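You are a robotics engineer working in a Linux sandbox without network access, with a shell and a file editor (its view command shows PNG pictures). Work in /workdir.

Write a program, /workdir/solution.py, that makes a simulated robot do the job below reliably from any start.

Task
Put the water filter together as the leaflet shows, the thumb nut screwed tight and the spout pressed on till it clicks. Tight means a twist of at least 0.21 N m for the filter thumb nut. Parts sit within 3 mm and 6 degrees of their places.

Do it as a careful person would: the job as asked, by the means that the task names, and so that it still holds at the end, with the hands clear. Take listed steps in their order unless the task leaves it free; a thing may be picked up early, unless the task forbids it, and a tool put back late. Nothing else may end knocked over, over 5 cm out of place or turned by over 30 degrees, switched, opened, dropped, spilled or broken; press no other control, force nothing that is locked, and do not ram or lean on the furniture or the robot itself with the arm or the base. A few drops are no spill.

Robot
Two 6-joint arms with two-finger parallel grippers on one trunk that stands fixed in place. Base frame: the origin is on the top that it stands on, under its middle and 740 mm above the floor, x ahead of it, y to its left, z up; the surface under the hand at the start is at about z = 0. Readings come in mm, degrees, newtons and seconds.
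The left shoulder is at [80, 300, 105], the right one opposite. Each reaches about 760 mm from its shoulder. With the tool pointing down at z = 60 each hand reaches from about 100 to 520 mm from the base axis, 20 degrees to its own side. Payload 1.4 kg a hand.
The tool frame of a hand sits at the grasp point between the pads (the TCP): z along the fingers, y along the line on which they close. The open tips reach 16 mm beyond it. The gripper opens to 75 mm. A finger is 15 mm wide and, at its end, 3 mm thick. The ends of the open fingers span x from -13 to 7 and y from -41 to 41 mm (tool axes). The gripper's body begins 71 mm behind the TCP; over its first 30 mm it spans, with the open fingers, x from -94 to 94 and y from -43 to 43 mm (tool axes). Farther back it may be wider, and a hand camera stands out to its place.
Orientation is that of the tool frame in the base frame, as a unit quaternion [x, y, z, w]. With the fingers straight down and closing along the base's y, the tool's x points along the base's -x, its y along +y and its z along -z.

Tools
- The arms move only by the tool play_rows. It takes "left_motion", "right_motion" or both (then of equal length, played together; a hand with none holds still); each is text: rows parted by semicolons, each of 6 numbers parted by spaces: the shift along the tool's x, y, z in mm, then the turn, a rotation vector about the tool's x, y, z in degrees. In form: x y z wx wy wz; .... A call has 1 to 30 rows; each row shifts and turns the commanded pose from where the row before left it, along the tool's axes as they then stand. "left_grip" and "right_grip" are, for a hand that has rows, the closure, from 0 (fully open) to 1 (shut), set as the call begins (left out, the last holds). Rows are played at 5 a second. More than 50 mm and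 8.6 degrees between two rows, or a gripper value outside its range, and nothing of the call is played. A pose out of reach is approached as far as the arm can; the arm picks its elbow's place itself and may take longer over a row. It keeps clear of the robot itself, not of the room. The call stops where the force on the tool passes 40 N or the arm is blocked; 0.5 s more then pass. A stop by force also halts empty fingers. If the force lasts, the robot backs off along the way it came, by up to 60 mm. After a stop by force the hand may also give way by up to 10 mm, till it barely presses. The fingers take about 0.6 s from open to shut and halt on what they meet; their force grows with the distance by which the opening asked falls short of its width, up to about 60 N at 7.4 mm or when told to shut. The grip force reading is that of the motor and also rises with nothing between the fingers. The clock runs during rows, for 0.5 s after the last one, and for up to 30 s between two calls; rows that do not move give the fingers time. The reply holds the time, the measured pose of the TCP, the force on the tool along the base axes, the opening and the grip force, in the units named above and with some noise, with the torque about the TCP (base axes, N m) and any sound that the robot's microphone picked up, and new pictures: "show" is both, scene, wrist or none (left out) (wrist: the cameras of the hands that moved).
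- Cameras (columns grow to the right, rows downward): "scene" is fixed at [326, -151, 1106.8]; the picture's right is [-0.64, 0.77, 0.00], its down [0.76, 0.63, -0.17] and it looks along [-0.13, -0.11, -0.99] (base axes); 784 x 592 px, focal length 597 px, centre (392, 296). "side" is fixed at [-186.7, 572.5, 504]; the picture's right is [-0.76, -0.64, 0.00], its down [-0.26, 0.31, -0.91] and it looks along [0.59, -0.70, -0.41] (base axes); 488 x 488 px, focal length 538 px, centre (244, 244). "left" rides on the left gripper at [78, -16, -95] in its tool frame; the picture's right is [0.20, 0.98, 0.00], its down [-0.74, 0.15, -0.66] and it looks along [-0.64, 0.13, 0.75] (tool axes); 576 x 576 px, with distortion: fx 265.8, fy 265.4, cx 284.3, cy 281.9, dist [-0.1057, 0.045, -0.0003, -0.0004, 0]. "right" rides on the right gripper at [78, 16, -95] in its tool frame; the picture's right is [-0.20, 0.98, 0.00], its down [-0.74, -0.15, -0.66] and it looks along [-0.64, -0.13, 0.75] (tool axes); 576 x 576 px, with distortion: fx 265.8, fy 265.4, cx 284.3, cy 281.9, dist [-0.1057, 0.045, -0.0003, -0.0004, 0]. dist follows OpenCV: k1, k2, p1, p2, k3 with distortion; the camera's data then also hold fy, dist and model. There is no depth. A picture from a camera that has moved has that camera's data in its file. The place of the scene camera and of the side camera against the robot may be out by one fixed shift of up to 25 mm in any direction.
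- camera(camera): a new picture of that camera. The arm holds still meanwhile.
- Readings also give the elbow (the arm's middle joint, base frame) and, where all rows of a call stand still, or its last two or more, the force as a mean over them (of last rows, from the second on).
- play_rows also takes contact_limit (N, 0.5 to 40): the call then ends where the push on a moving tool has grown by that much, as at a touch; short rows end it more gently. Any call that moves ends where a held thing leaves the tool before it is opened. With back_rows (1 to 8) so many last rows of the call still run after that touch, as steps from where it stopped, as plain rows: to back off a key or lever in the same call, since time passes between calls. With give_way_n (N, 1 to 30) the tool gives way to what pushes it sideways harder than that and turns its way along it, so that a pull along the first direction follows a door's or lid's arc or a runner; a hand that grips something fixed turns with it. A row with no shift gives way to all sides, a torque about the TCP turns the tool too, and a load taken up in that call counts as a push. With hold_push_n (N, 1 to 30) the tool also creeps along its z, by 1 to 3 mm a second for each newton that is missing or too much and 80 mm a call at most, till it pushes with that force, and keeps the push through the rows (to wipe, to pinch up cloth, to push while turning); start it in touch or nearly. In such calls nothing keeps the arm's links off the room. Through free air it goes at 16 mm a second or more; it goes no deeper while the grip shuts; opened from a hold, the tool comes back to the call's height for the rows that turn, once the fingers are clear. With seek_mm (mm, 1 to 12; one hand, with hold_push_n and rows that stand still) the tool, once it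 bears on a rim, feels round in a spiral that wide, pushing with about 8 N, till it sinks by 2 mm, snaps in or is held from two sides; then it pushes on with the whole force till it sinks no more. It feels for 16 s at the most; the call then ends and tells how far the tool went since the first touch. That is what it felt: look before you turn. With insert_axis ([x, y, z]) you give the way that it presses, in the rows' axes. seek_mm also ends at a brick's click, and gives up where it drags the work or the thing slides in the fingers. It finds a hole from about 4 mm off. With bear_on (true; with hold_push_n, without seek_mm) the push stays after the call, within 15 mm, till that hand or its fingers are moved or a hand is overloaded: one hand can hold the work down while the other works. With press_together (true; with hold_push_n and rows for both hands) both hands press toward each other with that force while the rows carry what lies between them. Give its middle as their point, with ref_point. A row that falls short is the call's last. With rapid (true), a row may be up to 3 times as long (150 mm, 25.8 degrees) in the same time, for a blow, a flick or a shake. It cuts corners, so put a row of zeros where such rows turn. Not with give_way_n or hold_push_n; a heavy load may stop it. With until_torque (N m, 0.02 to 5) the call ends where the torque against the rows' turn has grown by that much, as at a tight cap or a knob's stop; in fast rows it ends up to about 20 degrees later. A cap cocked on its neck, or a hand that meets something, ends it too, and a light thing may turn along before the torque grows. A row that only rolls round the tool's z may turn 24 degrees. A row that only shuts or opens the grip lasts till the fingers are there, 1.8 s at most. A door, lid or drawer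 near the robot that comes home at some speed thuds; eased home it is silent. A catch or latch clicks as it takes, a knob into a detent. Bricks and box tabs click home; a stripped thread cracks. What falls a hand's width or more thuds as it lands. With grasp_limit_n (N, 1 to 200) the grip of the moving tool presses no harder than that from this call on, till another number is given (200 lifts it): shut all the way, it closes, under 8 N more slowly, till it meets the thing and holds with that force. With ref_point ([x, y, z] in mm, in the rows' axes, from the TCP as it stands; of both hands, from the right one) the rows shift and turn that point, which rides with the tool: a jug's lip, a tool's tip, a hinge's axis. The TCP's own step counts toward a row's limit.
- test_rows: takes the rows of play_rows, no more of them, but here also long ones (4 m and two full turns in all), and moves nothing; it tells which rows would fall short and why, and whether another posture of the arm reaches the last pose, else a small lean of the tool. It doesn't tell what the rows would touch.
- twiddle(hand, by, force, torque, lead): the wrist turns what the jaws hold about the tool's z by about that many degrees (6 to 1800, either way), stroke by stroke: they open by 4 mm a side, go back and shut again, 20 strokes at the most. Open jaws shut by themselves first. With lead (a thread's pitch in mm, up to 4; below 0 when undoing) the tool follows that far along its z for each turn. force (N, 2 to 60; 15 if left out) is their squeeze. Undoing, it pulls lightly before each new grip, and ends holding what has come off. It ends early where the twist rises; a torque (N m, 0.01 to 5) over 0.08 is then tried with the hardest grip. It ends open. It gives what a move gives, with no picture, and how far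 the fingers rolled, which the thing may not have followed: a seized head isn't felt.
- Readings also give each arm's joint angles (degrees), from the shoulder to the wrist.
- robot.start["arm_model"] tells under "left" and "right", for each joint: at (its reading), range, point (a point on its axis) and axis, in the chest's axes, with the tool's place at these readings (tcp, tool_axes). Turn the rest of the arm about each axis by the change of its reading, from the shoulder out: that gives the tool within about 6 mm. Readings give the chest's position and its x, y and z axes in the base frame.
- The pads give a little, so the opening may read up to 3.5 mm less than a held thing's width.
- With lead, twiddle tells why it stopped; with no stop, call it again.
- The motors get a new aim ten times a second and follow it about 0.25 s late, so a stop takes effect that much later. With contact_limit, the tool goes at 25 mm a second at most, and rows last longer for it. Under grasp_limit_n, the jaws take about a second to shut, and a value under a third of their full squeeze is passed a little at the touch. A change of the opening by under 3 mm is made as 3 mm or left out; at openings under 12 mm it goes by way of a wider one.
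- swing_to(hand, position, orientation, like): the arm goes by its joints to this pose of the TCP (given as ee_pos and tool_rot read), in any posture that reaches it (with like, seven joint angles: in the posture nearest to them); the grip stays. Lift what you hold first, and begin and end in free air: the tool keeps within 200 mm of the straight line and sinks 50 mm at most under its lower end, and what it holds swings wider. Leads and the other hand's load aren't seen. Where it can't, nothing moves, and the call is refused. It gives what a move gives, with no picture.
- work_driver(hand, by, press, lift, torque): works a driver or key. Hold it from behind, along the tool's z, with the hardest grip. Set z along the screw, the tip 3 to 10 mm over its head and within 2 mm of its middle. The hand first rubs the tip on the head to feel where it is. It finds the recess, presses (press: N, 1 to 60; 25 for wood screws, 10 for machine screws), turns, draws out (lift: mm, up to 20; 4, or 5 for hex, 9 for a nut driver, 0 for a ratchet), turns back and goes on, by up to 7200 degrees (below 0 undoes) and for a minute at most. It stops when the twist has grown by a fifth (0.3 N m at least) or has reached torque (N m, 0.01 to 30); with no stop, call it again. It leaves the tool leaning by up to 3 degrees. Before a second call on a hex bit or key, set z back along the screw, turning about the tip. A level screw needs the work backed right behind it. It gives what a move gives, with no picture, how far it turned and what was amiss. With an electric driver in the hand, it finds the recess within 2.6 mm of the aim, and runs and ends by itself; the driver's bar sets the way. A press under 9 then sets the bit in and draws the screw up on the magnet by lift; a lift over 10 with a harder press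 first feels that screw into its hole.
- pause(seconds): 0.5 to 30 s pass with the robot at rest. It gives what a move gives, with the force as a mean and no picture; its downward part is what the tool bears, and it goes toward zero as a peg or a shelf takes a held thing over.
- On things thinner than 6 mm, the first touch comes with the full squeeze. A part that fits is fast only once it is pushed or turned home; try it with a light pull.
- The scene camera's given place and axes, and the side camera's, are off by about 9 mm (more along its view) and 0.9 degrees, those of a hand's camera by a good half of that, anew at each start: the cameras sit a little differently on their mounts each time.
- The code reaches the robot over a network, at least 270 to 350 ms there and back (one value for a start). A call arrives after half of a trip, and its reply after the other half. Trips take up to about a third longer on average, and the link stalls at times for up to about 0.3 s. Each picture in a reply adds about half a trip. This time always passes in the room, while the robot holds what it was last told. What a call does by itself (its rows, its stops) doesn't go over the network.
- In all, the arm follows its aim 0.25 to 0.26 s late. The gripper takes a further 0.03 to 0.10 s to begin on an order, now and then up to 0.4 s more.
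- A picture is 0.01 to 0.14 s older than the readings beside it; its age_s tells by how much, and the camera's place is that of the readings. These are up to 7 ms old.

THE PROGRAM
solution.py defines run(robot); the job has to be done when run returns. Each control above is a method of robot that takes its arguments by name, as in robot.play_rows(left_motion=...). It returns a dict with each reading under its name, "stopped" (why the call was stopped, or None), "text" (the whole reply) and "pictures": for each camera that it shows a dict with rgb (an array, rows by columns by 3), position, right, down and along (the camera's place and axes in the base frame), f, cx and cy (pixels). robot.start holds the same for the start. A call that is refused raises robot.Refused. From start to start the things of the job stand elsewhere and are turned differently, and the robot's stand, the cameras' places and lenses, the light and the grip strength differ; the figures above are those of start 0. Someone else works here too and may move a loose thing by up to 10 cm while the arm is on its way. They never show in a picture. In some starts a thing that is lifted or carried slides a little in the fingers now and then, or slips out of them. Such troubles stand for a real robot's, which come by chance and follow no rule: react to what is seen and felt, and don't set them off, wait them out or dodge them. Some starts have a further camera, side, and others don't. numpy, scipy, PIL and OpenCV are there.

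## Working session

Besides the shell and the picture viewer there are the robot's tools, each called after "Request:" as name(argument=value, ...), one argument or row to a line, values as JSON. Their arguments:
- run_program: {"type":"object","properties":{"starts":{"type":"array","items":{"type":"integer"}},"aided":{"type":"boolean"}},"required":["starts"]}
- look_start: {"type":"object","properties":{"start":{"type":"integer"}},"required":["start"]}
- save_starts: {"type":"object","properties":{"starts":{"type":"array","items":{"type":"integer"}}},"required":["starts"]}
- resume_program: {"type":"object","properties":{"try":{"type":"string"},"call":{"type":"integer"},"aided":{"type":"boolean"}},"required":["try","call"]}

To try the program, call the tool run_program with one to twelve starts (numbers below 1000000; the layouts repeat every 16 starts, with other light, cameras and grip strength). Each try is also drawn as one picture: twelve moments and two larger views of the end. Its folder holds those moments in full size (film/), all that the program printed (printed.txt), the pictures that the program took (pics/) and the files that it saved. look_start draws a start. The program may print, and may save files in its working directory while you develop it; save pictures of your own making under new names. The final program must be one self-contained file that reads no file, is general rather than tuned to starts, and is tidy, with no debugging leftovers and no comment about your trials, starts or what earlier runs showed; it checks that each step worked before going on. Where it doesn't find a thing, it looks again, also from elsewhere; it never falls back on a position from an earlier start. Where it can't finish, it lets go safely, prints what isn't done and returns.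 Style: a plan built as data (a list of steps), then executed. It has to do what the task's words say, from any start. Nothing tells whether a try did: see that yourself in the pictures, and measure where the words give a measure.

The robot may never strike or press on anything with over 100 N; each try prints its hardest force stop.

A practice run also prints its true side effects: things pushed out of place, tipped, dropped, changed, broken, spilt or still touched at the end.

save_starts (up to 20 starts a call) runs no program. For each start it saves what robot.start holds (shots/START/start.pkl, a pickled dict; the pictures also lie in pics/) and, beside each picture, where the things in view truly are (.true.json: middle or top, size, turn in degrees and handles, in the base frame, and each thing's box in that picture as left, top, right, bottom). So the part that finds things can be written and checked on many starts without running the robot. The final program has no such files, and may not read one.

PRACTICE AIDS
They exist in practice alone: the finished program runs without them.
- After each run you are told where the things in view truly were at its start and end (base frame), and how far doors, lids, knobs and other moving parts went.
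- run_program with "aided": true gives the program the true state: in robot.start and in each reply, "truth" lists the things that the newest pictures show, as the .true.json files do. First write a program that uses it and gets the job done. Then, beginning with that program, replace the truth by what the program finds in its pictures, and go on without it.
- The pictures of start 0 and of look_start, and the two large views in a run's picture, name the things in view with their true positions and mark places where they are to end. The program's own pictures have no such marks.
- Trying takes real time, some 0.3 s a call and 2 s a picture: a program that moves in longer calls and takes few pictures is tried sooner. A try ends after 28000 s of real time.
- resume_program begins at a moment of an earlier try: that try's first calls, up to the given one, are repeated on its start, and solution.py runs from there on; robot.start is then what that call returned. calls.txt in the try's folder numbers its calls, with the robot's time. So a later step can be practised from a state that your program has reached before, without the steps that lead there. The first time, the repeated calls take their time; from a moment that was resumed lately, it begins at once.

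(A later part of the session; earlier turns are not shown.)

```bash
cd /workdir && cat src/f_arm.py
```

```text
# ---------------------------------------------------------------- arms

class Trouble(Exception):
    """A step cannot be done."""


class Mishap(Trouble):
    """A step went wrong in a way that a new attempt may put right."""


class Arm:
    """One arm: where its hand truly is, and how to lead its joints through their friction."""

    BAND = np.array([0.48, 0.38, 1.07, 1.2, 0.8, 0.8])
    BAND_PER_LOAD = np.array([0.0, 0.14, 0.0, 0.0, 1.6, 0.0])
    SAG = np.array([0.0, 0.07, 0.22, 0.28, 0.48, 0.0])
    LASH = np.array([0.18, 0.05, 0.03, 0.06, 0.2, 0.05])
    SLACK = np.array([0.07, 0.04, 0.04, 0.08, 0.1, 0.1])
    STIFFNESS = np.array([80.0, 80.0, 80.0, 30.0, 30.0, 30.0])

    def __init__(self, robot, belief, name):
        self.robot, self.belief, self.name = robot, belief, name
        self.side = 1 if name == "left" else -1
        self.stand = np.round(robot.start["chest position"]) + [60.0, 300.0 * self.side, 0.0]
        self.foot = Frame(belief, Pose(turn(EY, -0.6), self.stand), [8.0, 4.0, 2.0, 0.35, 0.7, 0.05])
        self.errors = np.array([np.zeros(6), self.SAG, self.LASH, np.zeros(6)])
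        belief.join(self, np.r_[0.6, 0.8, 1.2, 2.0, 1.8, 2.8, 0.4 * self.SAG, 0.5 * self.LASH, self.SLACK])
        self.bias, self.drag, self.lean = np.zeros((3, 6))
        self.doubt = np.diag(np.repeat([0.0, 0.3, 0.15], 6) ** 2)
        self.restart(robot.start, 0.2)
        mount = self.read_pose.inverse() * told_pose(robot.start["pictures"][name])
        self.camera = Frame(belief, mount, [4.5, 3.5, 5.0, 0.35, 0.35, 0.35], self)
        self.fingers = Thing(belief, "fingers", Pose(), np.zeros(6), self, finger_shape(OPEN, self.side))
        self.held, self.other, self.finger_looks, self.parked, self.heard = None, None, 0, False, ""

    # -- the true pose

    def shift(self, step):
        self.errors += step.reshape(4, 6)
        self.links = None

    def terms(self, q, lean):
        """What each row of `errors` is multiplied by: offset, sag, backlash and slack."""
        return np.array([np.ones(6), Kinematics.loads(q), -lean, np.ones(6)])

    def angles(self):
        return self.q + np.sum(self.errors * self.terms(self.q, self.lean), 0)

    def linkage(self):
        if self.links is None:
            self.links = Kinematics.linkage(self.angles())
        return self.links

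    @property
    def pose(self):
        return self.foot.pose * self.linkage()[2]

    def jacobian(self):
        points, axes, tool = self.linkage()
        turned = self.foot.pose.axes
        joints = np.vstack([turned @ np.radians(np.cross(axes, tool.origin - points)).T, turned @ axes.T])
        result = levered(self.foot.jacobian(), turned @ tool.origin)
        result[:, self.slots] = np.hstack([joints * term for term in self.terms(self.q, self.lean)])
        return result

    def aim(self, pose):
        """The motor angles at which the tool truly has this pose."""
        links = Kinematics.inverse(self.foot.pose.inverse() * pose)
        return links - np.sum(self.errors * self.terms(links, np.zeros(6)), 0)

    def reached(self, q):
        """The true pose of the tool at these motor angles."""
        return self.foot.pose * Kinematics.forward(q + np.sum(self.errors * self.terms(q, np.zeros(6)), 0))

    def trimmed(self, goal, point, tilt=0.8, yaw=6.0):
        """A pose close to the goal that asks no joint for a step too small to free it.

        `point` is the spot of the tool that matters most; `tilt` and `yaw` are the degrees
        that count as much as a third of a millimetre there.
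        """
        want, have = Kinematics.inverse(self.foot.pose.inverse() * goal), self.angles()
        points, axes, tool = Kinematics.linkage(want)
        effect = np.vstack([np.radians(np.cross(axes, tool(point) - points)).T * 3.0, axes.T / [[tilt], [tilt], [yaw]]])
        choices = []
        for moving in map(np.array, product((False, True), repeat=6)):
            miss = have - want
            miss[moving] = np.linalg.lstsq(effect[:, moving], -effect[:, ~moving] @ miss[~moving], rcond=None)[0]
            if np.all(np.abs(want + miss - have)[moving] > 0.3):
                choices.append((np.sum((effect @ miss) ** 2) + np.sum((0.15 * effect[:, moving]) ** 2), want + miss))
        return self.foot.pose * Kinematics.forward(min(choices, key=lambda choice: choice[0])[1])

    # -- driving

    def read(self, reply):
        self.reply = dict(reply, pictures=dict(reply.get("pictures") or {}))
        self.read_pose = Pose(Rotation.from_quat(reply[self.name + "_tool_rot"]).as_matrix(), reply[self.name + "_ee_pos"])
        self.gap = reply[self.name + "_finger_gap"]
        self.force = np.array(reply[self.name + "_ft_force"], float)
        self.torque = np.array(reply[self.name + "_torque"], float)
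        self.q = Kinematics.inverse(Pose(self.read_pose.axes, self.read_pose.origin - self.stand))
        self.links = None

    def moved(self, reply):
        """Take in the reply to a call that may have moved the arm."""
        before = self.q
        self.read(reply)
        self.heard += str(reply.get("heard", ""))
        travel = self.q - before
        self.lean = np.clip(self.lean + travel / 0.25, -1.0, 1.0)
        keep = np.exp(-np.abs(travel) / 6.0 - 0.03)
        self.errors[3] *= keep
        self.belief.loosen(self.slots[18:], self.SLACK * np.sqrt(1 - keep ** 2), keep)

    def send(self, commands, grip=None, **options):
        """Play a list of commanded joint angles as rows; tell whether all were played."""
        poses = [Kinematics.forward(q) for q in [self.command] + list(commands)]
        steps = [a.inverse() * b for a, b in zip(poses, poses[1:])]
        options[self.name + "_motion"] = "; ".join(
            " ".join("%.3f" % v for v in np.r_[step.origin, rotvec(step.axes)]) for step in steps)
        if grip is not None:
            options[self.name + "_grip"] = float(np.clip(1.0 - grip / OPEN, 0.0, 1.0))
        self.moved(self.robot.play_rows(**options))
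        moving, self.command = np.any(commands[-1] != self.command), np.array(commands[-1])
        stop = self.reply["stopped"] or next((value for key, value in self.reply.items() if "out of reach" in key), None)
        if stop:
            for arm in (self, self.other):
                arm.restart(self.reply, 0.6)
            if "short by 0.0 mm" in str(stop):
                self.command = Kinematics.inverse(Pose(self.read_pose.axes, poses[-1].origin))
            if "until_torque" not in options and (moving or self.reply["stopped"]):
                raise Mishap("the %s arm was stopped (%s)" % (self.name, stop))
        return not stop

    def restart(self, reply, spread):
        """Take the commanded pose to be the measured one, give or take some degrees a joint."""
        self.read(reply)
        self.command, twists = self.q.copy(), Kinematics.twists(self.q)
        self.doubt[:6] = self.doubt[:, :6] = 0.0
        self.doubt[:6, :6] = twists @ twists.T * spread ** 2

    def band(self, q):
        """By how much a command has to lead each joint to move it against its friction."""
        return self.BAND + self.BAND_PER_LOAD * np.abs(Kinematics.loads(q)) + self.drag

    def learn(self, sense, stuck, travel):
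        """Update the commanded pose, and the joints' bias and drag, from those last led in `sense`."""
        self.doubt += np.diag(np.r_[np.zeros(6), 3.0, 10.0, 10.0, 10.0, 3.0, 3.0, np.ones(6)]) * 1e-4 * min(travel + 3.0, 25.0)
        rows = np.c_[np.linalg.inv(Kinematics.twists(self.q)), np.eye(6), np.diag(sense)][sense != 0.0]
        miss = (self.command - self.q - self.bias - sense * (self.band(self.q) + 0.15 * stuck))[sense != 0.0]
        scatter = rows @ self.doubt @ rows.T
        gain = self.doubt @ rows.T @ np.linalg.inv(scatter + np.diag(0.04 + 0.01 * miss ** 2 / (0.04 + np.diag(scatter))))
        twist, bias, drag = (gain @ miss).reshape(3, 6)
        self.doubt -= gain @ rows @ self.doubt
        self.command = Kinematics.inverse(Pose().nudged(-twist) * Kinematics.forward(self.command))
        self.bias, self.drag = self.bias + bias, np.clip(self.drag + drag, -0.6 * self.BAND, 1.5 * self.BAND)

    def follow(self, path, wait=0, rest=3, free=np.inf, **options):
        """Take the joints through a list of angles, leading each by its dead band.

        The bands are learnt from moves that end within `free` mm, and so have met nothing.
        """
        start = self.q.copy()
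        commands, sense, run = [], np.zeros(6), np.zeros(6)
        last = start - self.errors[2] * self.lean
        for q in path:
            moving = np.abs(q - last) > 0.08
            now = np.where(moving, np.sign(q - last), sense)
            run = np.where(now == sense, run, 0.0) + np.abs(q - last) * moving
            sense, last = now, np.where(moving, q, last)
            lead = np.where(sense, q + sense * (self.band(q) + self.errors[2]), start)
            commands.append(np.clip(lead + self.bias, Kinematics.LOW + 0.3, Kinematics.HIGH - 0.3))
        commands = [self.command] * wait + self.spaced(commands, 2.8 if options.get("rapid") else 1.0) + [commands[-1]] * rest
        whole, self.parked = True, False
        while whole and commands:
            count = len(commands) if len(commands) <= 30 else 26
            whole, commands = self.send(commands[:count], **options), commands[count:]
        if whole and np.linalg.norm(self.reached(path[-1])(TIPS) - self.pose(TIPS)) < free:
            self.learn(sense * (run > 0.2), np.abs(self.q - start) < 0.1, np.abs(self.q - start).max())
        return whole

    def spaced(self, commands, pace=1.0):
        """The same commands with further ones between them, so that no row is too long."""
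        result, last = [], self.command
        for q in commands:
            step = Kinematics.forward(q).minus(Kinematics.forward(last))
            count = int(max(np.linalg.norm(step[:3]) / 42.0, np.linalg.norm(step[3:]) / 7.5, np.abs(q - last).max() / 9.0) / pace) + 1
            result += [last + (q - last) * (k + 1) / count for k in range(count)]
            last = q
        return result

    def line(self, start, end, speed):
        """Joint angles along a straight line, a set for each row, slowing down toward the end."""
        step = end.minus(start)
        count = int(max(np.linalg.norm(step[:3]) / speed, np.linalg.norm(step[3:]) / 6.0)) + 1
        shares = [(k + 1) / count for k in range(count - 1)] + [1 - 0.35 / count, 1 - 0.1 / count, 1.0]
        return [self.aim(start.nudged(step * share)) for share in shares]

    def glide(self, pose, speed=20.0, **options):
        if Kinematics.margin(self.aim(pose)) < -3.0:
            raise Mishap("the %s arm does not reach far enough" % self.name)
        return self.follow(self.line(self.pose, pose, speed), **options)

    def settle(self, goal, point, within, yaw=6.0):
        """Bring a point of the tool to its place in a pose, correcting what a first move leaves over."""
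        for _ in range(3):
            self.glide(self.trimmed(goal, point, yaw=yaw), 8.0, free=8.0)
            if np.linalg.norm((self.pose(point) - goal(point)) / within) < 1.0:
                break

    def grip(self, width, rows=5, **options):
        return self.send([self.command] * rows, grip=width, **options)

    def bearing_down(self, q, force):
        """The motor angles that press the fingertips straight down with a force, against something at `q`."""
        points, axes, tool = Kinematics.linkage(q)
        levers = np.cross(axes, tool(TIPS) - points)[:, 2] / 1000.0
        return q - np.degrees(force * levers / self.STIFFNESS)

    def balls(self, pose):
        """The arm with its tool at a pose, as balls (x, y, z, radius) in the room."""
        joints = self.foot.pose(Kinematics.linkage(self.aim(pose))[0][[0, 2, 3]])
        links = np.vstack([np.linspace(joints[0], joints[1], 5), np.linspace(joints[1], joints[2], 6)])
        hand = hand_balls(self.gap, self.side)[::3]
        return np.vstack([np.c_[links, np.full(len(links), 50.0)], np.c_[pose(hand[:, :3]), hand[:, 3] + 10.0]])
```

```bash
cd /workdir && cat src/g_cell.py
```

```text
# ---------------------------------------------------------------- the work place

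TABLE = np.array([[80.0, -800.0], [540.0, 750.0]])
ON_RIBS = ("ring", "disc")
ON_TABLE = ("tray", "base")
PARKING = {"left": 26.0, "right": -70.0}


def thing_balls(thing):
    """A held thing as small balls along its edges, in its holder's axes."""
    middles = thing.shape.pieces[::3, :3]
    return np.c_[thing.local(middles), np.abs(thing.shape.pieces[::3, 6])]


def room_to(thing, points):
    """How far each point is from a thing."""
    local = thing.pose.inverse()(points)
    if thing.kind == "tray":
        out = np.max(np.abs(local[:, :2]) - [111.0, 131.0], 1)
        rim = np.hypot(np.maximum(np.abs(out) - 4.0, 0.0), np.maximum(local[:, 2] - 19.0, 0.0))
        return np.where(out < 0.0, np.minimum(rim, local[:, 2] - TRAY_FLOOR), rim)
    if thing.kind == "ribs":
        return np.linalg.norm(np.maximum(np.abs(np.abs(local) - [9.0, 0.0, 0.0]) - [1.5, 28.0, RIBS], 0.0), axis=1)
    x, inner, outer, low, high = np.array(thing.shape.tubes + thing.shape.hull).T[:, :, None]
    out, up = np.hypot(local[:, 0] - x, local[:, 1]) - outer, np.maximum(local[:, 2] - high, low - local[:, 2])
    return np.min(np.hypot(np.maximum(out, 0.0), np.maximum(up, 0.0)) + np.minimum(np.maximum(out, up), 0.0), 0)


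def self_room(q, balls):
    """How far the hand's balls are from the arm's own foot and upper arm."""
    elbow, _, tool = Kinematics.chain(q)
    points, room = tool(balls[:, :3]), np.inf
    for start, end, radius in ((-105.0 * EZ, np.zeros(3), 58.0), (20.0 * heading(q[0]), elbow, 50.0)):
        share = np.clip((points - start) @ (end - start) / np.sum((end - start) ** 2), 0.0, 1.0)
        room = min(room, np.min(np.linalg.norm(points - start - np.outer(share, end - start), axis=1) - balls[:, 3]) - radius)
    return room


class Cell:
    """The robot and the things around it: looking, and getting about without touching."""

    WANTED = (("tray", "tray", "base"),
              ("ring", "disc", "disc", "disc", "carbon cartridge", "resin cartridge", "mineral cartridge", "lid", "nut"),
              ("sleeve",), ("spout",))

    def __init__(self, robot):
        self.robot, self.belief = robot, Belief()
        self.arms = [Arm(robot, self.belief, name) for name in ("left", "right")]
        self.arms[0].other, self.arms[1].other = self.arms[::-1]
        self.scene = Frame(self.belief, told_pose(robot.start["pictures"]["scene"]), [18.0, 18.0, 20.0, 0.8, 0.8, 0.8])
        self.resting = {arm.name: arm.balls(self.roost(arm, PARKING[arm.name])) for arm in self.arms}
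        self.things = []
        self.unseen = [Thing(self.belief, kind, Pose(), np.zeros(6)) for kind in sum(self.WANTED, ())]

    def all(self, kind):
        return [thing for thing in self.things if thing.kind == kind]

    # -- looking

    def picture(self, arm):
        """A new view from a hand's camera, with the hand itself left out."""
        arm.send([arm.command], show="wrist")
        view = View(arm.reply["pictures"].pop(arm.name), arm.camera)
        if arm.gap > OPEN - 1.0 and arm.finger_looks < 4:
            absorb(self.belief, view, [arm.fingers], [])
            arm.finger_looks += arm.fingers.found
        for block in hand_blocks(arm.gap):
            view.block(arm.camera.local.inverse()(block))
        view.in_front = arm.held if arm.gap > 28.0 else None
        return view

    def look(self, arm):
        """Bring all that a hand's camera shows up to date."""
        view = self.picture(arm)
        self.belief.loosen(arm.slots[:6], np.full(6, 0.02))
        things = [thing for thing in self.things if thing.kind != "ribs"]
        loose = [thing for thing in things if not thing.parent]
        for thing in loose:
            thing.loosen(lying(0.15, 0.05 * thing.shape.turned, 0.6 if thing.kind == "spout" else 0.03))
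        absorb(self.belief, view, things, self.things)
        for thing in loose:
            riders = [other for other in self.things if other.parent is thing and other.shown > 0.25]
            thing.found |= 2 * sum(other.found for other in riders) > len(riders)
            if thing.found:
                self.confirm(thing)
            elif thing.shown > 0.6 or sum(other.shown for other in riders) > 1.2:
                thing.doubt()
        self.gather(view)
        return view

    def overview(self):
        """Search the scene camera's picture, with the arms left out."""
        view = View(self.robot.camera(camera="scene")["pictures"]["scene"], self.scene)
        cube = np.mgrid[-1:2:2, -1:2:2, -1:2:2].reshape(3, -1).T
        for arm in self.arms:
            joints = arm.foot.pose(arm.linkage()[0][[0, 2, 3]])
            for a, b in zip(joints, [*joints[1:], arm.pose.origin]):
                view.block(self.scene.pose.inverse()(np.vstack([a + 35.0 * cube, b + 35.0 * cube])))
        self.gather(view)
        return view

    def confirm(self, thing):
        """Note that a close look has shown a thing; a ring or disc is first seen on two ribs that run along its tray."""
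        if thing.kind in ON_RIBS and not thing.confirmed and thing.pose.origin[2] > RIBS - 2.0:
            self.things.append(Thing(self.belief, "ribs", Pose(None, at_height(thing.pose.origin, 0.0)), np.zeros(6)))
        for ribs in self.all("ribs"):
            ribs.local.axes = min(self.all("tray"), key=lambda tray: np.linalg.norm(tray.pose.origin - ribs.pose.origin)).pose.axes
        thing.confirmed, thing.doubted = True, False

    # -- searching

    def on_tray(self, points, margin=0.0):
        return np.any([np.all(np.abs(tray.pose.inverse()(points)[..., :2]) < np.array([108.0, 128.0]) - margin, -1)
                       for tray in self.all("tray")] or [np.zeros(points.shape[:-1], bool)], 0)

    def places(self, thing, points):
        """The places over these points of the table at which a thing could stand."""
        laid_out = not thing.confirmed and thing.kind not in ON_TABLE
        free = self.on_tray(points, 8.0) if laid_out else np.ones(len(points), bool)
        z = np.where(self.on_tray(points) & (thing.kind not in ON_TABLE), RIBS if laid_out and thing.kind in ON_RIBS else TRAY_FLOOR, 0.0)
        for other in self.things:
            apart = np.linalg.norm((points - other.pose.origin)[:, :2], axis=1)
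            if other.kind == "ribs" and thing.kind not in ON_TABLE:
                z[apart < 12.0] = RIBS
            elif other is not thing and not other.parent and not other.doubted and (other.kind == "tray") == (thing.kind == "tray"):
                free &= apart > 0.85 * (other.shape.radius + thing.shape.radius)
        return (points * [1.0, 1.0, 0.0] + np.outer(z, EZ))[free]

    def traces(self, thing, view):
        """Good sightings of a thing; the clear sleeve and the shiny spout take several close views."""
        views, least = [view], 0.42
        if thing.kind == "tray":
            least = 0.36 if view.camera is self.scene else 0.55
        if thing.kind in FAINT:
            if view.camera is self.scene:
                return []
            views = thing.clues = (thing.clues + [view])[-3:]
            least = {"sleeve": (0.52, 0.42, 0.4), "spout": (1.0, 0.42, 0.37)}[thing.kind][len(views) - 1]
        known = [other for other in self.things if other.standing() and not other.doubted and thing.kind not in ON_TABLE]
        low, high = thing.pose.origin + np.array([[-thing.stray], [thing.stray]]) if thing.confirmed else TABLE
        shape = SHAPES["plate"] if thing.kind == "base" and any(other.parent is thing for other in self.things) else thing.shape
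        views, rest = [unexplained(each, known) for each in views], partial(self.places, thing)
        upright = sightings(views, shape, UPRIGHT, low, high, rest)
        found, thing.hints = [(score, pose) for score, pose in upright if score > least], thing.hints + upright[:1]
        if thing.confirmed and view.camera is not self.scene and len(thing.clues) != 1:
            found += [(score - 0.08, pose) for posture in shape.postures
                      for score, pose in sightings(views[-1:], shape, posture, low, high, rest) if score > 0.44]
        return found

    def gather(self, view):
        """Search a view for what has not been seen yet or is no longer where it was; the clearest first."""
        for kinds in self.WANTED:
            sought = [thing for thing in self.unseen + [thing for thing in self.things if thing.doubted] if thing.kind in kinds]
            offers = [(score, thing, pose) for thing in sought for score, pose in self.traces(thing, view)]
            for score, thing, pose in sorted(offers, key=lambda offer: -offer[0] - 0.05 * offer[1].doubted):
                if thing in sought and len(self.places(thing, pose.origin[None])):
                    sought.remove(thing)
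                    self.adopt(view, thing, pose)
                    note("spotted", thing.kind, "%.2f" % score, thing.pose.origin, "%.0f" % bearing(thing.pose.axes[:, 0]))

    def adopt(self, view, thing, pose):
        """Take a thing to be where a search has shown it. A lying nut's ends look alike: it points as it last did."""
        if thing.kind == "nut" and pose.axes[:, 2] @ thing.pointing < 0.0:
            pose = pose * Pose(turn(EX, 180.0), 21.5 * EZ)
        thing.fallen = pose.toppled() or thing.fallen and thing.kind in ON_RIBS
        thing.put(pose, lying(60.0, 20.0 * thing.shape.turned))
        if thing.fallen:
            thing.loosen([0.0, 0.0, 3.0, 5.0, 5.0, 5.0], thing.middle())
        if thing in self.unseen:
            self.unseen.remove(thing)
            self.things.append(thing)
        self.belief.cover, _ = refine(self.belief, view, [thing], self.things, self.belief.cover,
                                      np.zeros(len(self.belief.cover)), (1.3, 1.0, 0.8))
        pixel = np.linalg.norm(view.eye.origin - pose.origin) / view.focal[0]
        thing.loosen(pixel * (lying(3.5, 0.8) if thing.kind == "tray" else lying(0.4, 0.3 * thing.shape.turned)))
        thing.doubted, thing.clues = False, []

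    def lookouts(self, thing):
        """Take one view after another in which a thing may show: where it was or seemed to be, then all round."""
        holder = next((arm for arm in self.arms if arm.held), None)

        def tour(centres, swings):
            for centre in centres:
                for swing in swings:
                    yield self.inspect(at_height(centre, 20.0), swing, holder)
                yield self.overview()

        def from_afar():
            for arm, out in product([holder] if holder else self.arms[::-1], (-40.0, -10.0, 20.0)):
                self.perch(arm, out * arm.side)
                yield self.overview()
                yield self.look(arm)

        if thing.confirmed:
            yield from tour([thing.pose.origin], (0.0, 60.0, -60.0))
            yield from tour([thing.pose.origin + 0.8 * thing.stray * heading(a) for a in range(0, 360, 60)], (0.0,))
        elif thing.kind in ON_TABLE:
            yield from from_afar()
        yield from tour([pose.origin for _, pose in sorted(thing.hints, key=lambda hint: -hint[0])[:1]], (45.0, -45.0, 0.0))
        yield from tour([tray.pose([x, y, 0.0]) for tray in self.all("tray") for x in (-50.0, 50.0) for y in (-60.0, 60.0)], (40.0, -40.0))
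        yield from from_afar()

    def hunt(self, thing):
        """Look from here and there till a thing is found."""
        views = self.lookouts(thing)
        while thing in self.unseen or thing.doubted:
            if next(views, "none left") == "none left":
                raise Trouble("the %s is nowhere to be seen" % thing.kind)

    # -- getting about

    def clearance(self, arm, pose, gap=None, skip=()):
        """The least distance of the hand, and of what it holds, from the table, the things and the other arm.

        Far behind the tips the hand's place is less sure, so its first millimetres from a part count for little.
        """
        balls = hand_balls(arm.gap if gap is None else gap, arm.side)
        if arm.held and arm.held not in skip:
            balls = np.vstack([balls, thing_balls(arm.held)])
        points, berth = pose(balls[:, :3]), np.clip(0.1 * (TIPS[2] - balls[:, 2]), 0.0, 7.0)
        room = np.minimum(points[:, 2], np.linalg.norm(points[:, :2], axis=1) - 55.0)
        for thing in self.things:
            if thing.standing() and thing not in skip:
                apart = room_to(thing, points)
                room = np.minimum(room, apart - np.clip(0.92 * (apart - balls[:, 3]), 0.0, berth) * (thing.kind not in ON_TABLE))
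        others = self.resting[arm.other.name]
        room = np.minimum(room, np.min(np.linalg.norm(points[:, None] - others[:, :3], axis=2) - others[:, 3], 1) - 45.0)
        return np.min(room - balls[:, 3])

    def ease(self, arm, pose):
        """Degrees to the nearest joint stop at a pose, or less where the hand nears its own arm."""
        q = arm.aim(pose)
        return min(Kinematics.margin(q), self_room(q, hand_balls(OPEN, arm.side)[::2]) / 2.0)

    def raised(self, arm, pose, z):
        """The pose lifted to a height, leaning outward as far as the wrist needs there."""
        across = heading(bearing(pose.origin - arm.stand) - 90.0)
        poses = [Pose(turn(across, lean) @ pose.axes, at_height(pose.origin, max(z, pose.origin[2]))) for lean in range(0, 60, 2)]
        return max(poses, key=lambda each: min(Kinematics.margin(arm.aim(each)), 3.5))

    def route(self, arm, goal):
        """Joint angles that take the hand to a pose, no higher over the things than is needed."""
        start, routes, balls = arm.pose, [], hand_balls(OPEN, arm.side)[::2]
        enough = min(22.0, self.clearance(arm, start) - 1.5, self.clearance(arm, goal) - 1.5)
        for z in [0.0] + list(np.arange(max(min(start.origin[2], goal.origin[2]), 60.0) + 20.0, 330.0, 25.0)):
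            first, last = (self.raised(arm, pose, z) if z > pose.origin[2] else pose for pose in (start, goal))
            a, b = arm.aim(first), arm.aim(last)
            if z > 0.0 and min(Kinematics.margin(a), Kinematics.margin(b)) < -3.0:
                continue
            count = int(max(np.abs(b - a).max() / 5.5, np.linalg.norm(last.origin - first.origin) / 32.0)) + 2
            middle = [a + (b - a) * share for share in np.sin(np.linspace(0, np.pi / 2, count + 3)[1:]) ** 2]
            path = ((arm.line(start, first, 25.0)[:-2] if first is not start else []) + middle
                    + (arm.line(last, goal, 25.0) if last is not goal else []))
            room = min(min(self.clearance(arm, arm.reached(q)), self_room(q, balls) + 15.0) for q in path)
            routes.append((room, path))
            if room > enough:
                break
        return max(routes, key=lambda route: route[0])[1]

    def travel(self, arm, goal, **options):
        """Take the hand to a pose in free air, with the other arm out of the way."""
        if self.ease(arm, goal) < -3.0:
            raise Mishap("the %s arm does not reach far enough" % arm.name)
        self.park(arm.other)
        arm.follow(self.route(arm, goal), **options)

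    def rise(self, arm, z=225.0):
        """Straight up out of whatever stands around the hand."""
        start = arm.pose
        if start.origin[2] < z - 5.0:
            count = int((z - start.origin[2]) / 16.0) + 2
            arm.follow([arm.aim(self.raised(arm, start, each)) for each in np.linspace(start.origin[2], z, count)[1:]])

    def roost(self, arm, out):
        return Pose(attitude(out, 28.0), at_height(arm.stand + 200.0 * heading(out), 250.0))

    def perch(self, arm, out):
        self.travel(arm, self.roost(arm, out))

    def park(self, arm):
        if not arm.parked:
            arm.follow(self.route(arm, self.roost(arm, PARKING[arm.name])))
            arm.parked = True

    def vantage(self, arm, point, swing):
        """A pose from which the hand's camera looks down at a point, about `swing` off the way out from its arm."""
        choices, outward = [], bearing(point - arm.stand)
        for lean, roll, aside in product(np.arange(6.0, 52.0, 8.0), np.arange(-110.0, 111.0, 20.0), np.arange(-80.0, 81.0, 20.0)):
            axes = attitude(outward + aside, lean) @ turn(EZ, roll)
            eye = Pose(axes) * arm.camera.local
            for tilt, height in product((28.0, 18.0), (230.0, 185.0)):
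                ray = eye.axes @ turn(EX, tilt) @ EZ
                pose = Pose(axes, point - eye.origin - ray * (point[2] - height - eye.origin[2]) / ray[2])
                twisted = abs(wrap(bearing(pose.origin - arm.stand) - outward - aside))
                choices.append((6.0 * ray[2] - tilt / 15.0 - height / 60.0 + abs(wrap(bearing(ray) - outward - swing)) / 20.0 + twisted / 40.0, pose))
        return next((pose for _, pose in sorted(choices, key=lambda choice: choice[0])
                     if self.ease(arm, pose) > 4.0 and self.clearance(arm, pose) > 20.0), None)

    def inspect(self, point, swing=0.0, arm=None):
        """Look down at a point, with a hand that is busy or else with the one that suits best."""
        for arm in [arm] if arm else sorted(self.arms, key=lambda arm: abs(np.linalg.norm(point - arm.stand) - 400.0)):
            pose = self.vantage(arm, point, swing)
            if pose:
                self.travel(arm, pose)
                return self.look(arm)
        return None
```

```bash
cd /workdir && sed -n 1,330p src/h_job.py
```

```text
# ---------------------------------------------------------------- holds

class Grip:
    """How a kind of part is held: `holds` are poses of the tool in the part's axes, best first."""

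    def __init__(self, width, spare, force, holds):
        self.width, self.open, self.force, self.holds = width, min(width + spare, OPEN), force, holds


def pinch(axes, point, depth=11.0):
    """The tool's pose with a point between the pads, `depth` beyond the TCP."""
    return Pose(axes, np.asarray(point, float) - axes @ [(depth - 15.0) / 2.0, 0.0, depth])


def round_grip(width, force, z, leans, depth=11.0):
    return Grip(width, 16.0, force, [pinch(attitude(0.0, lean), [0.0, 0.0, z], depth) for lean in leans])


def ring_holds(leans, depth=13.0):
    return [pinch(turn(EY, -lean) @ attitude(yaw, 0.0), [-26.0, 0.0, 2.0], depth) for lean in leans for yaw in (90.0, -90.0)]


def spout_holds(leans, yaws=(0.0, 180.0), z=94.0):
    return [pinch(attitude(yaw, lean), [0.0, 0.0, z]) for lean in leans for yaw in yaws]


def grip_for(thing):
    return (FALLEN_GRIPS if thing.fallen else GRIPS)[thing.kind]


GRIPS = {
    "ring": Grip(4.0, 9.0, 15.0, ring_holds((25.0, 33.0, 42.0))),
    "disc": round_grip(44.0, 36.0, 4.2, (16.0, 24.0, 32.0, 40.0), 13.5),
    "sleeve": round_grip(55.5, 15.0, 85.0, (26.0, 34.0, 42.0, 50.0)),
    "lid": round_grip(59.0, 40.0, 11.0, (14.0, 22.0, 30.0, 38.0)),
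    "nut": round_grip(31.0, 40.0, 12.0, (12.0, 20.0, 28.0, 36.0)),
    "spout": Grip(7.4, 20.0, 45.0, spout_holds((18.0, 26.0, 34.0, 42.0))),
    **{name + " cartridge": round_grip(44.0, 30.0, 20.0, (16.0, 24.0, 32.0, 40.0)) for name in ("carbon", "resin", "mineral")},
}
SIDE_LEANS = (56.0, -48.0, 68.0, -62.0, 85.0, -80.0, 105.0, -105.0)
FALLEN_GRIPS = {
    **{kind: round_grip(grip.width, grip.force, 0.6 * SHAPES[kind].height, SIDE_LEANS) if SHAPES[kind].postures else grip
       for kind, grip in GRIPS.items()},
    "ring": Grip(4.0, 9.0, 15.0, ring_holds((25.0, 33.0)) + ring_holds((18.0, 6.0), 14.5)),
    "spout": Grip(7.4, 16.0, 45.0, spout_holds(SIDE_LEANS, (90.0, -90.0), 54.0)),
}
WIDE = ("ring", "sleeve")
ROD_TOP, ROD_SHOULDER = 164.0, 134.0
NIPPLE_TOP, SPOUT_SEAT = 39.0, 26.0
NUT_START, NUT_SEAT = 159.3, 152.0
SLACKS = {"sleeve": 4.0, "lid": 4.0, "nut": 3.4, "spout": 4.0}
TWIST = 0.31
PROBES = ((0.0, 0.0), (0.0, 0.0), (1.6, 0.0), (1.6, 180.0), (1.6, 90.0), (1.6, -90.0), (3.2, 0.0), (3.2, 180.0))


# ---------------------------------------------------------------- the job

class Job:
    """The steps of the work. Each checks its result and raises Trouble where that is wanting."""

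    def __init__(self, cell):
        self.cell = cell
        self.base = next(thing for thing in cell.unseen + cell.things if thing.kind == "base")
        self.arm, self.source, self.taken = cell.arms[0], None, None
        self.fitted, self.idle_twists, self.shunned = [], [], []

    def part(self, kind):
        """The next part of a kind, searched for if need be."""
        loose = [thing for thing in self.cell.all(kind) if thing not in self.fitted]
        loose.sort(key=lambda thing: thing.standing() * (1e4 * (thing.parent is None) + 1e4 * thing.doubted
                                                         + np.linalg.norm(thing.pose.origin - self.base.pose.origin)))
        thing = (loose + [thing for thing in self.cell.unseen if thing.kind == kind])[0]
        self.cell.hunt(thing)
        self.cell.hunt(self.base)
        return thing

    # -- choosing

    def spins(self, arm, hold, poses):
        """(cost, poses) for a round part turned about its axis; first the hand leans away from its arm, or comes from above."""
        toward = poses[0].axes[:, 2] if poses[0].toppled() else poses[0].origin - arm.stand
        yaw = bearing(toward) - bearing(hold.axes[:, 2])
        return [(abs(aside) / 30.0, [pose * Pose(righted(pose.axes).T @ turn(EZ, yaw + aside)) for pose in poses])
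                for aside in sorted(np.arange(-120.0, 121.0, 10.0), key=abs)]

    def sources(self, thing, pose, arm, hold):
        return [(0.0, [pose])] if thing.shape.turned else self.spins(arm, hold, [pose])

    def targets(self, thing, arm, hold):
        if thing.kind == "spout":
            return [(abs(off) / 60.0, [self.base.pose * Pose(turn(EZ, off), [NIPPLE, 0.0, z]) for z in (NIPPLE_TOP + 20.0, SPOUT_SEAT)])
                    for off in sorted(np.arange(-170.0, 181.0, 10.0), key=abs)]
        return self.spins(arm, hold, [self.base.pose * Pose(None, z * EZ) for z in (ROD_TOP + 20.0, ROD_TOP - 8.0)])

    def stance(self, thing, arm, hold, options):
        """The merit of the best of some (cost, poses of a part) for a hold, and its first pose."""
        cell, grip, best = self.cell, grip_for(thing), (-np.inf, None)
        for cost, poses in options:
            if best[0] > 8.0 - cost:
                break
            merit = min(8.0, *(cell.ease(arm, pose * hold) for pose in poses))
            if merit > -3.0:
                merit = min(merit, 4.0 + 8.0 * min(cell.clearance(arm, pose * hold, gap, [thing])
                                                   for pose in poses for gap in (grip.open, grip.width)))
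            if any(np.linalg.norm((poses[0] * hold).minus(pose)) < 20.0 for pose in self.shunned):
                merit = min(merit, 1.0)
            best = max(best, (merit - cost * (merit > 0.0) * min(merit, 8.0) / 8.0, poses[0]), key=lambda pair: pair[0])
        return best

    def choose(self, thing, start, end=None):
        """The best (merit, arm, tool's pose in the part's axes) to take a part from a pose to another, or to its pin."""
        choices = []
        for arm, (rank, hold) in product(self.cell.arms, enumerate(grip_for(thing).holds)):
            merit, pose = self.stance(thing, arm, hold, self.sources(thing, start, arm, hold))
            if merit > -3.0:
                options = self.sources(thing, end, arm, hold) if end else self.targets(thing, arm, hold)
                merit = min(merit, self.stance(thing, arm, hold, options)[0])
            choices.append((merit * (1.0 - (merit > 0.0) * min(rank, 8) / 16.0), arm, start.inverse() * pose * hold))
        note("choose", thing.kind, np.array([c[0] for c in choices]))
        return max(choices, key=lambda choice: choice[0])

    def spots(self, thing):
        """Free poses on and between the trays in which a part could be set down as it lies, nearest first."""
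        cell, middle = self.cell, thing.middle()
        sides = sorted(tray.pose.origin[1] for tray in cell.all("tray"))
        places = cell.places(thing, np.mgrid[220.0:341.0:40.0, sides[0]:sides[1] + 1.0:40.0, :1.0].reshape(3, -1).T)
        balls = thing_balls(thing)
        foot = Pose(None, at_height(middle, np.min(balls[:, 2] - balls[:, 3]) - 1.0))
        for place, yaw in product(sorted(places, key=lambda place: np.linalg.norm(place - middle)),
                                  (0.0, 60.0, -60.0, 120.0, -120.0, 180.0) if thing.pose.toppled() else (0.0,)):
            move = Pose(turn(EZ, yaw), place) * foot.inverse()
            if all(np.min(room_to(other, move(balls[:, :3])) - balls[:, 3]) > (0.0 if other.kind in ("tray", "ribs") else 25.0)
                   for other in cell.things if other is not thing):
                yield move * thing.pose

    # -- picking

    def balk(self, pose, why):
        """Give up a grasp; the next attempt prefers another pose of the tool."""
        self.shunned.append(pose)
        raise Mishap(why)

    def approach(self, thing, arm, grasp):
        """Bring the open fingers round a part by sight."""
        cell, self.arm = self.cell, arm
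        top = np.max(thing.pose(thing.shape.pieces[:, :3])[:, 2])
        clear = top - (thing.pose * grasp)([0.0, 0.0, 16.0])[2]
        for lift, move in ((clear + 45.0, cell.travel), (clear + 8.0, Arm.glide)):
            goal = thing.pose * grasp
            move(arm, cell.raised(arm, goal, goal.origin[2] + lift), grip=grip_for(thing).open)
            cell.look(arm)
            if not thing.found and not thing.parent and not thing.doubted:
                cell.look(arm)
            moved = (thing.pose * grasp).minus(goal)
            if thing.doubted or self.base.doubted and thing.parent or np.linalg.norm(moved[:3]) > 12.0 or np.linalg.norm(moved[3:]) > 15.0:
                self.balk(goal, "the %s does not show where it was" % thing.kind)
        goal = thing.pose * grasp
        arm.settle(goal, TIPS, 1.7, 0.8 if thing.pose.toppled() else 6.0)
        note("at", arm.pose.minus(goal))
        if np.linalg.norm(arm.pose(TIPS) - goal(TIPS)) > 8.0:
            self.balk(goal, "something keeps the fingers from the %s" % thing.kind)

    def seize(self, thing, grasp):
        """Shut the fingers; they centre the part and square it up between them."""
        arm, grip = self.arm, grip_for(thing)
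        arm.grip(0.0, rows=8, grasp_limit_n=grip.force)
        note("gap", arm.gap)
        if not max(grip.width - 5.0, 0.8) < arm.gap < grip.width + 3.5:
            if not thing.parent:
                self.lose(thing)
            self.balk(arm.pose, "the fingers did not get the %s" % thing.kind)
        self.source, self.taken = thing.pose, arm.pose
        pinched = thing.pose(grasp(TIPS))
        centred = pinched - arm.pose.inverse()(pinched)[1] * arm.pose.axes[:, 1]
        yaw = arm.pose.minus(thing.pose * grasp)[5] * (thing.shape.turned or thing.pose.toppled())
        thing.put(Pose(turn(EZ, yaw), centred) * Pose(None, -pinched) * thing.pose, np.zeros(6), arm)
        thing.loosen([0.7, 0.4, 0.6, 1.0, 1.0, 1.0] if thing.kind in FAINT else [1.0, 0.6, 0.8, 2.0, 3.0, 2.0], TIPS)
        arm.held = thing

    def take(self, thing, arm, grasp):
        self.approach(thing, arm, grasp)
        self.seize(thing, grasp)
        arm.heard = arm.other.heard = ""
        if not self.threaded(thing):
            self.cell.rise(arm, arm.pose.origin[2] + 45.0)
        self.watch()
        note("in hand", thing.local.minus(grasp.inverse()), np.degrees(thing.pose.axes[:2, 2]))

    def pick(self, thing):
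        """Take a part so that it can be fitted; where no hand can do that, first lay it elsewhere."""
        for last in (False, False, True):
            if (thing.kind == "spout" or thing.fallen) and not thing.parent:
                for swing in (55.0, -55.0):
                    self.cell.inspect(thing.middle(), swing)
                self.cell.hunt(thing)
            merit, arm, grasp = self.choose(thing, thing.pose)
            if last or merit > (0.0 if thing.fallen else -3.0) or thing.parent or not self.relay(thing):
                break
            self.cell.hunt(thing)
        if merit < -3.0:
            raise Trouble("no hand can get at the %s" % thing.kind)
        self.take(thing, arm, grasp)

    def relay(self, thing):
        """Move a part to where a hand can take it to its pin; tell whether there was such a place."""
        for spot in self.spots(thing):
            merit, arm, grasp = self.choose(thing, thing.pose, spot)
            if merit > 0.0 and self.choose(thing, spot)[0] > 2.5:
                self.take(thing, arm, grasp)
                hold = thing.local.inverse()
                self.set_down(self.stance(thing, arm, hold, self.sources(thing, spot, arm, hold))[1] * hold)
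                return True
        return False

    def holding(self):
        return self.arm.held and self.arm.gap > max(grip_for(self.arm.held).width - 9.0, 0.8)

    def askew(self):
        """Whether the held part has swung far round between the pads."""
        thing = self.arm.held
        return (self.source.inverse() * self.taken * thing.local).axes[2, 2] < np.cos(np.radians(45.0 if thing.kind == "spout" else 15.0))

    def watch(self):
        """Look, allowing for the held part to have moved in the fingers; tell whether it shows."""
        arm, thing = self.arm, self.arm.held
        thing.loosen(np.array([0.5, 0.2, 0.5, 0.4, 1.5, 0.4]) * (0.4 if thing.kind in FAINT else 1.0), TIPS)
        view = self.cell.look(arm)
        if not self.holding():
            raise Mishap("the %s has slipped out" % thing.kind)
        if not thing.found or thing.match < 0.7:
            self.seek_in_hand(view)
        if self.askew():
            raise Mishap("the %s has turned in the fingers" % thing.kind)
        return thing.found

    def seek_in_hand(self, view):
        """Search for the held part where it may have slid or swung to between the pads."""
        arm, thing, belief = self.arm, self.arm.held, self.cell.belief
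        slides = np.mgrid[-12:13:1.5, :1, -12:13:1.5].reshape(3, -1).T
        offers = []
        for angle in np.arange(-15.0, 16.0, 5.0) if thing.found else np.arange(-75.0, 76.0, 5.0):
            swung = Pose(turn(EY, angle), TIPS) * Pose(None, -TIPS) * thing.local
            axes, origins = arm.pose.axes @ swung.axes, arm.pose(swung.origin + slides)
            scores = likeness([view], thing.shape, axes, origins, 0.4, 72) - 0.004 * np.linalg.norm(slides, axis=1) - 0.001 * abs(angle)
            offers.append((scores.max(), Pose(axes, origins[np.argmax(scores)])))
        before, cover, found, match = thing.local, belief.cover.copy(), thing.found, thing.match
        thing.put(max(offers, key=lambda offer: offer[0])[1], [1.5, 0.6, 1.5, 1.2, 3.0, 1.2], arm)
        absorb(belief, view, [thing], self.cell.things)
        note("slid?", thing.found, "%.2f -> %.2f" % (match, thing.match), thing.local.minus(before))
        needed = max(0.72, match + 0.25) if thing.kind in FAINT else max(0.62, match + 0.1)
        if thing.match < needed + 0.002 * np.linalg.norm(thing.local.minus(before)[3:]):
            thing.local, belief.cover, thing.found = before, cover, found

    # -- placing

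    def axis(self, thing):
        """Where on the base a part goes, and the height of the pin that it goes onto."""
        return (NIPPLE, NIPPLE_TOP) if thing.kind == "spout" else (0.0, ROD_TOP)

    def offset(self, thing):
        """A part's place, measured from the foot of its pin in the base's axes."""
        return self.base.pose.inverse()(thing.pose.origin) - self.axis(thing)[0] * EX

    def astride(self, thing):
        return np.linalg.norm(self.offset(thing)[:2])

    def threaded(self, thing):
        return (self.offset(thing)[2] < self.axis(thing)[1] - 2.0 and thing.pose.axes[2, 2] > np.cos(np.radians(14.0))
                and self.astride(thing) < (20.0 if thing.kind in WIDE else 6.0))

    def over(self, z, aside=0.0, axes=None):
        """The tool's pose with the held part upright on its pin's axis, its foot at a height."""
        thing = self.arm.held
        place = self.base.pose([self.axis(thing)[0], 0.0, z]) + aside
        return Pose(righted(thing.pose.axes) if axes is None else axes, place) * thing.local.inverse()

    def lower(self, z, aside=0.0, **options):
        """Take the held part along its pin's axis; tell how far above that height it has stayed."""
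        arm = self.arm
        arm.glide(arm.trimmed(self.over(z, aside), arm.held.local.origin), 8.0, **options)
        note_offset(self, arm, z)
        return self.offset(arm.held)[2] - z

    def carry(self):
        """Bring the held part over its pin, following the base if that has been moved; if the hand hides it, look from aside."""
        cell, arm, thing, checked = self.cell, self.arm, self.arm.held, False
        for _ in range(4):
            cell.hunt(self.base)
            hold = thing.local.inverse()
            merit, pose = self.stance(thing, arm, hold, self.targets(thing, arm, hold))
            if merit < -3.0:
                self.put_back()
                raise Mishap("the %s cannot be fitted as it is held" % thing.kind)
            cell.travel(arm, pose * hold)
            self.watch()
            if (self.base.found or checked and not self.base.doubted) and self.astride(thing) < 12.0:
                return
            if not self.base.found and not self.base.doubted:
                checked = cell.inspect(self.base.pose([20.0, 0.0, 40.0]), 0.0, arm) and self.base.found
        raise Mishap("the base does not show under the %s" % thing.kind)

    def enter(self, z, slack):
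        """Centre the held part over its pin, lower it to a height, and see that it has gone on."""
        arm, thing, top = self.arm, self.arm.held, self.axis(self.arm.held)[1]
        self.lower(top + 8.0)
        seen = self.watch()
        if self.base.doubted or self.astride(thing) > 8.0:
            raise Mishap("the %s is no longer over its place" % thing.kind)
        if self.astride(thing) > 0.7 or self.offset(thing)[2] > top + 9.0:
            arm.settle(self.over(top + 5.0), thing.local.origin, [0.9, 0.9, 4.0])
            note_offset(self, arm, "settled")
        down = self.slide(z, slack)
        if seen > self.watch() and thing.kind not in FAINT:
            self.put_back()
            raise Mishap("the %s no longer shows in the fingers" % thing.kind)
        if down and self.threaded(thing):
            return
        if thing.kind == "nut" and thing.fallen:
            self.put_back()
            thing.pointing = -thing.pointing
            raise Mishap("the nut does not go on with this end first")
        self.lift_off()
        raise Mishap("the %s has missed its pin" % thing.kind)

    def slide(self, z, slack):
        """Lower the held part to within `slack` of a height, centring it anew where it catches; tell whether it got there."""
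        thing = self.arm.held
        sight = bearing(thing.pose.origin - self.arm.camera.pose.origin)
        for k, (far, way) in enumerate(PROBES):
            if k:
```

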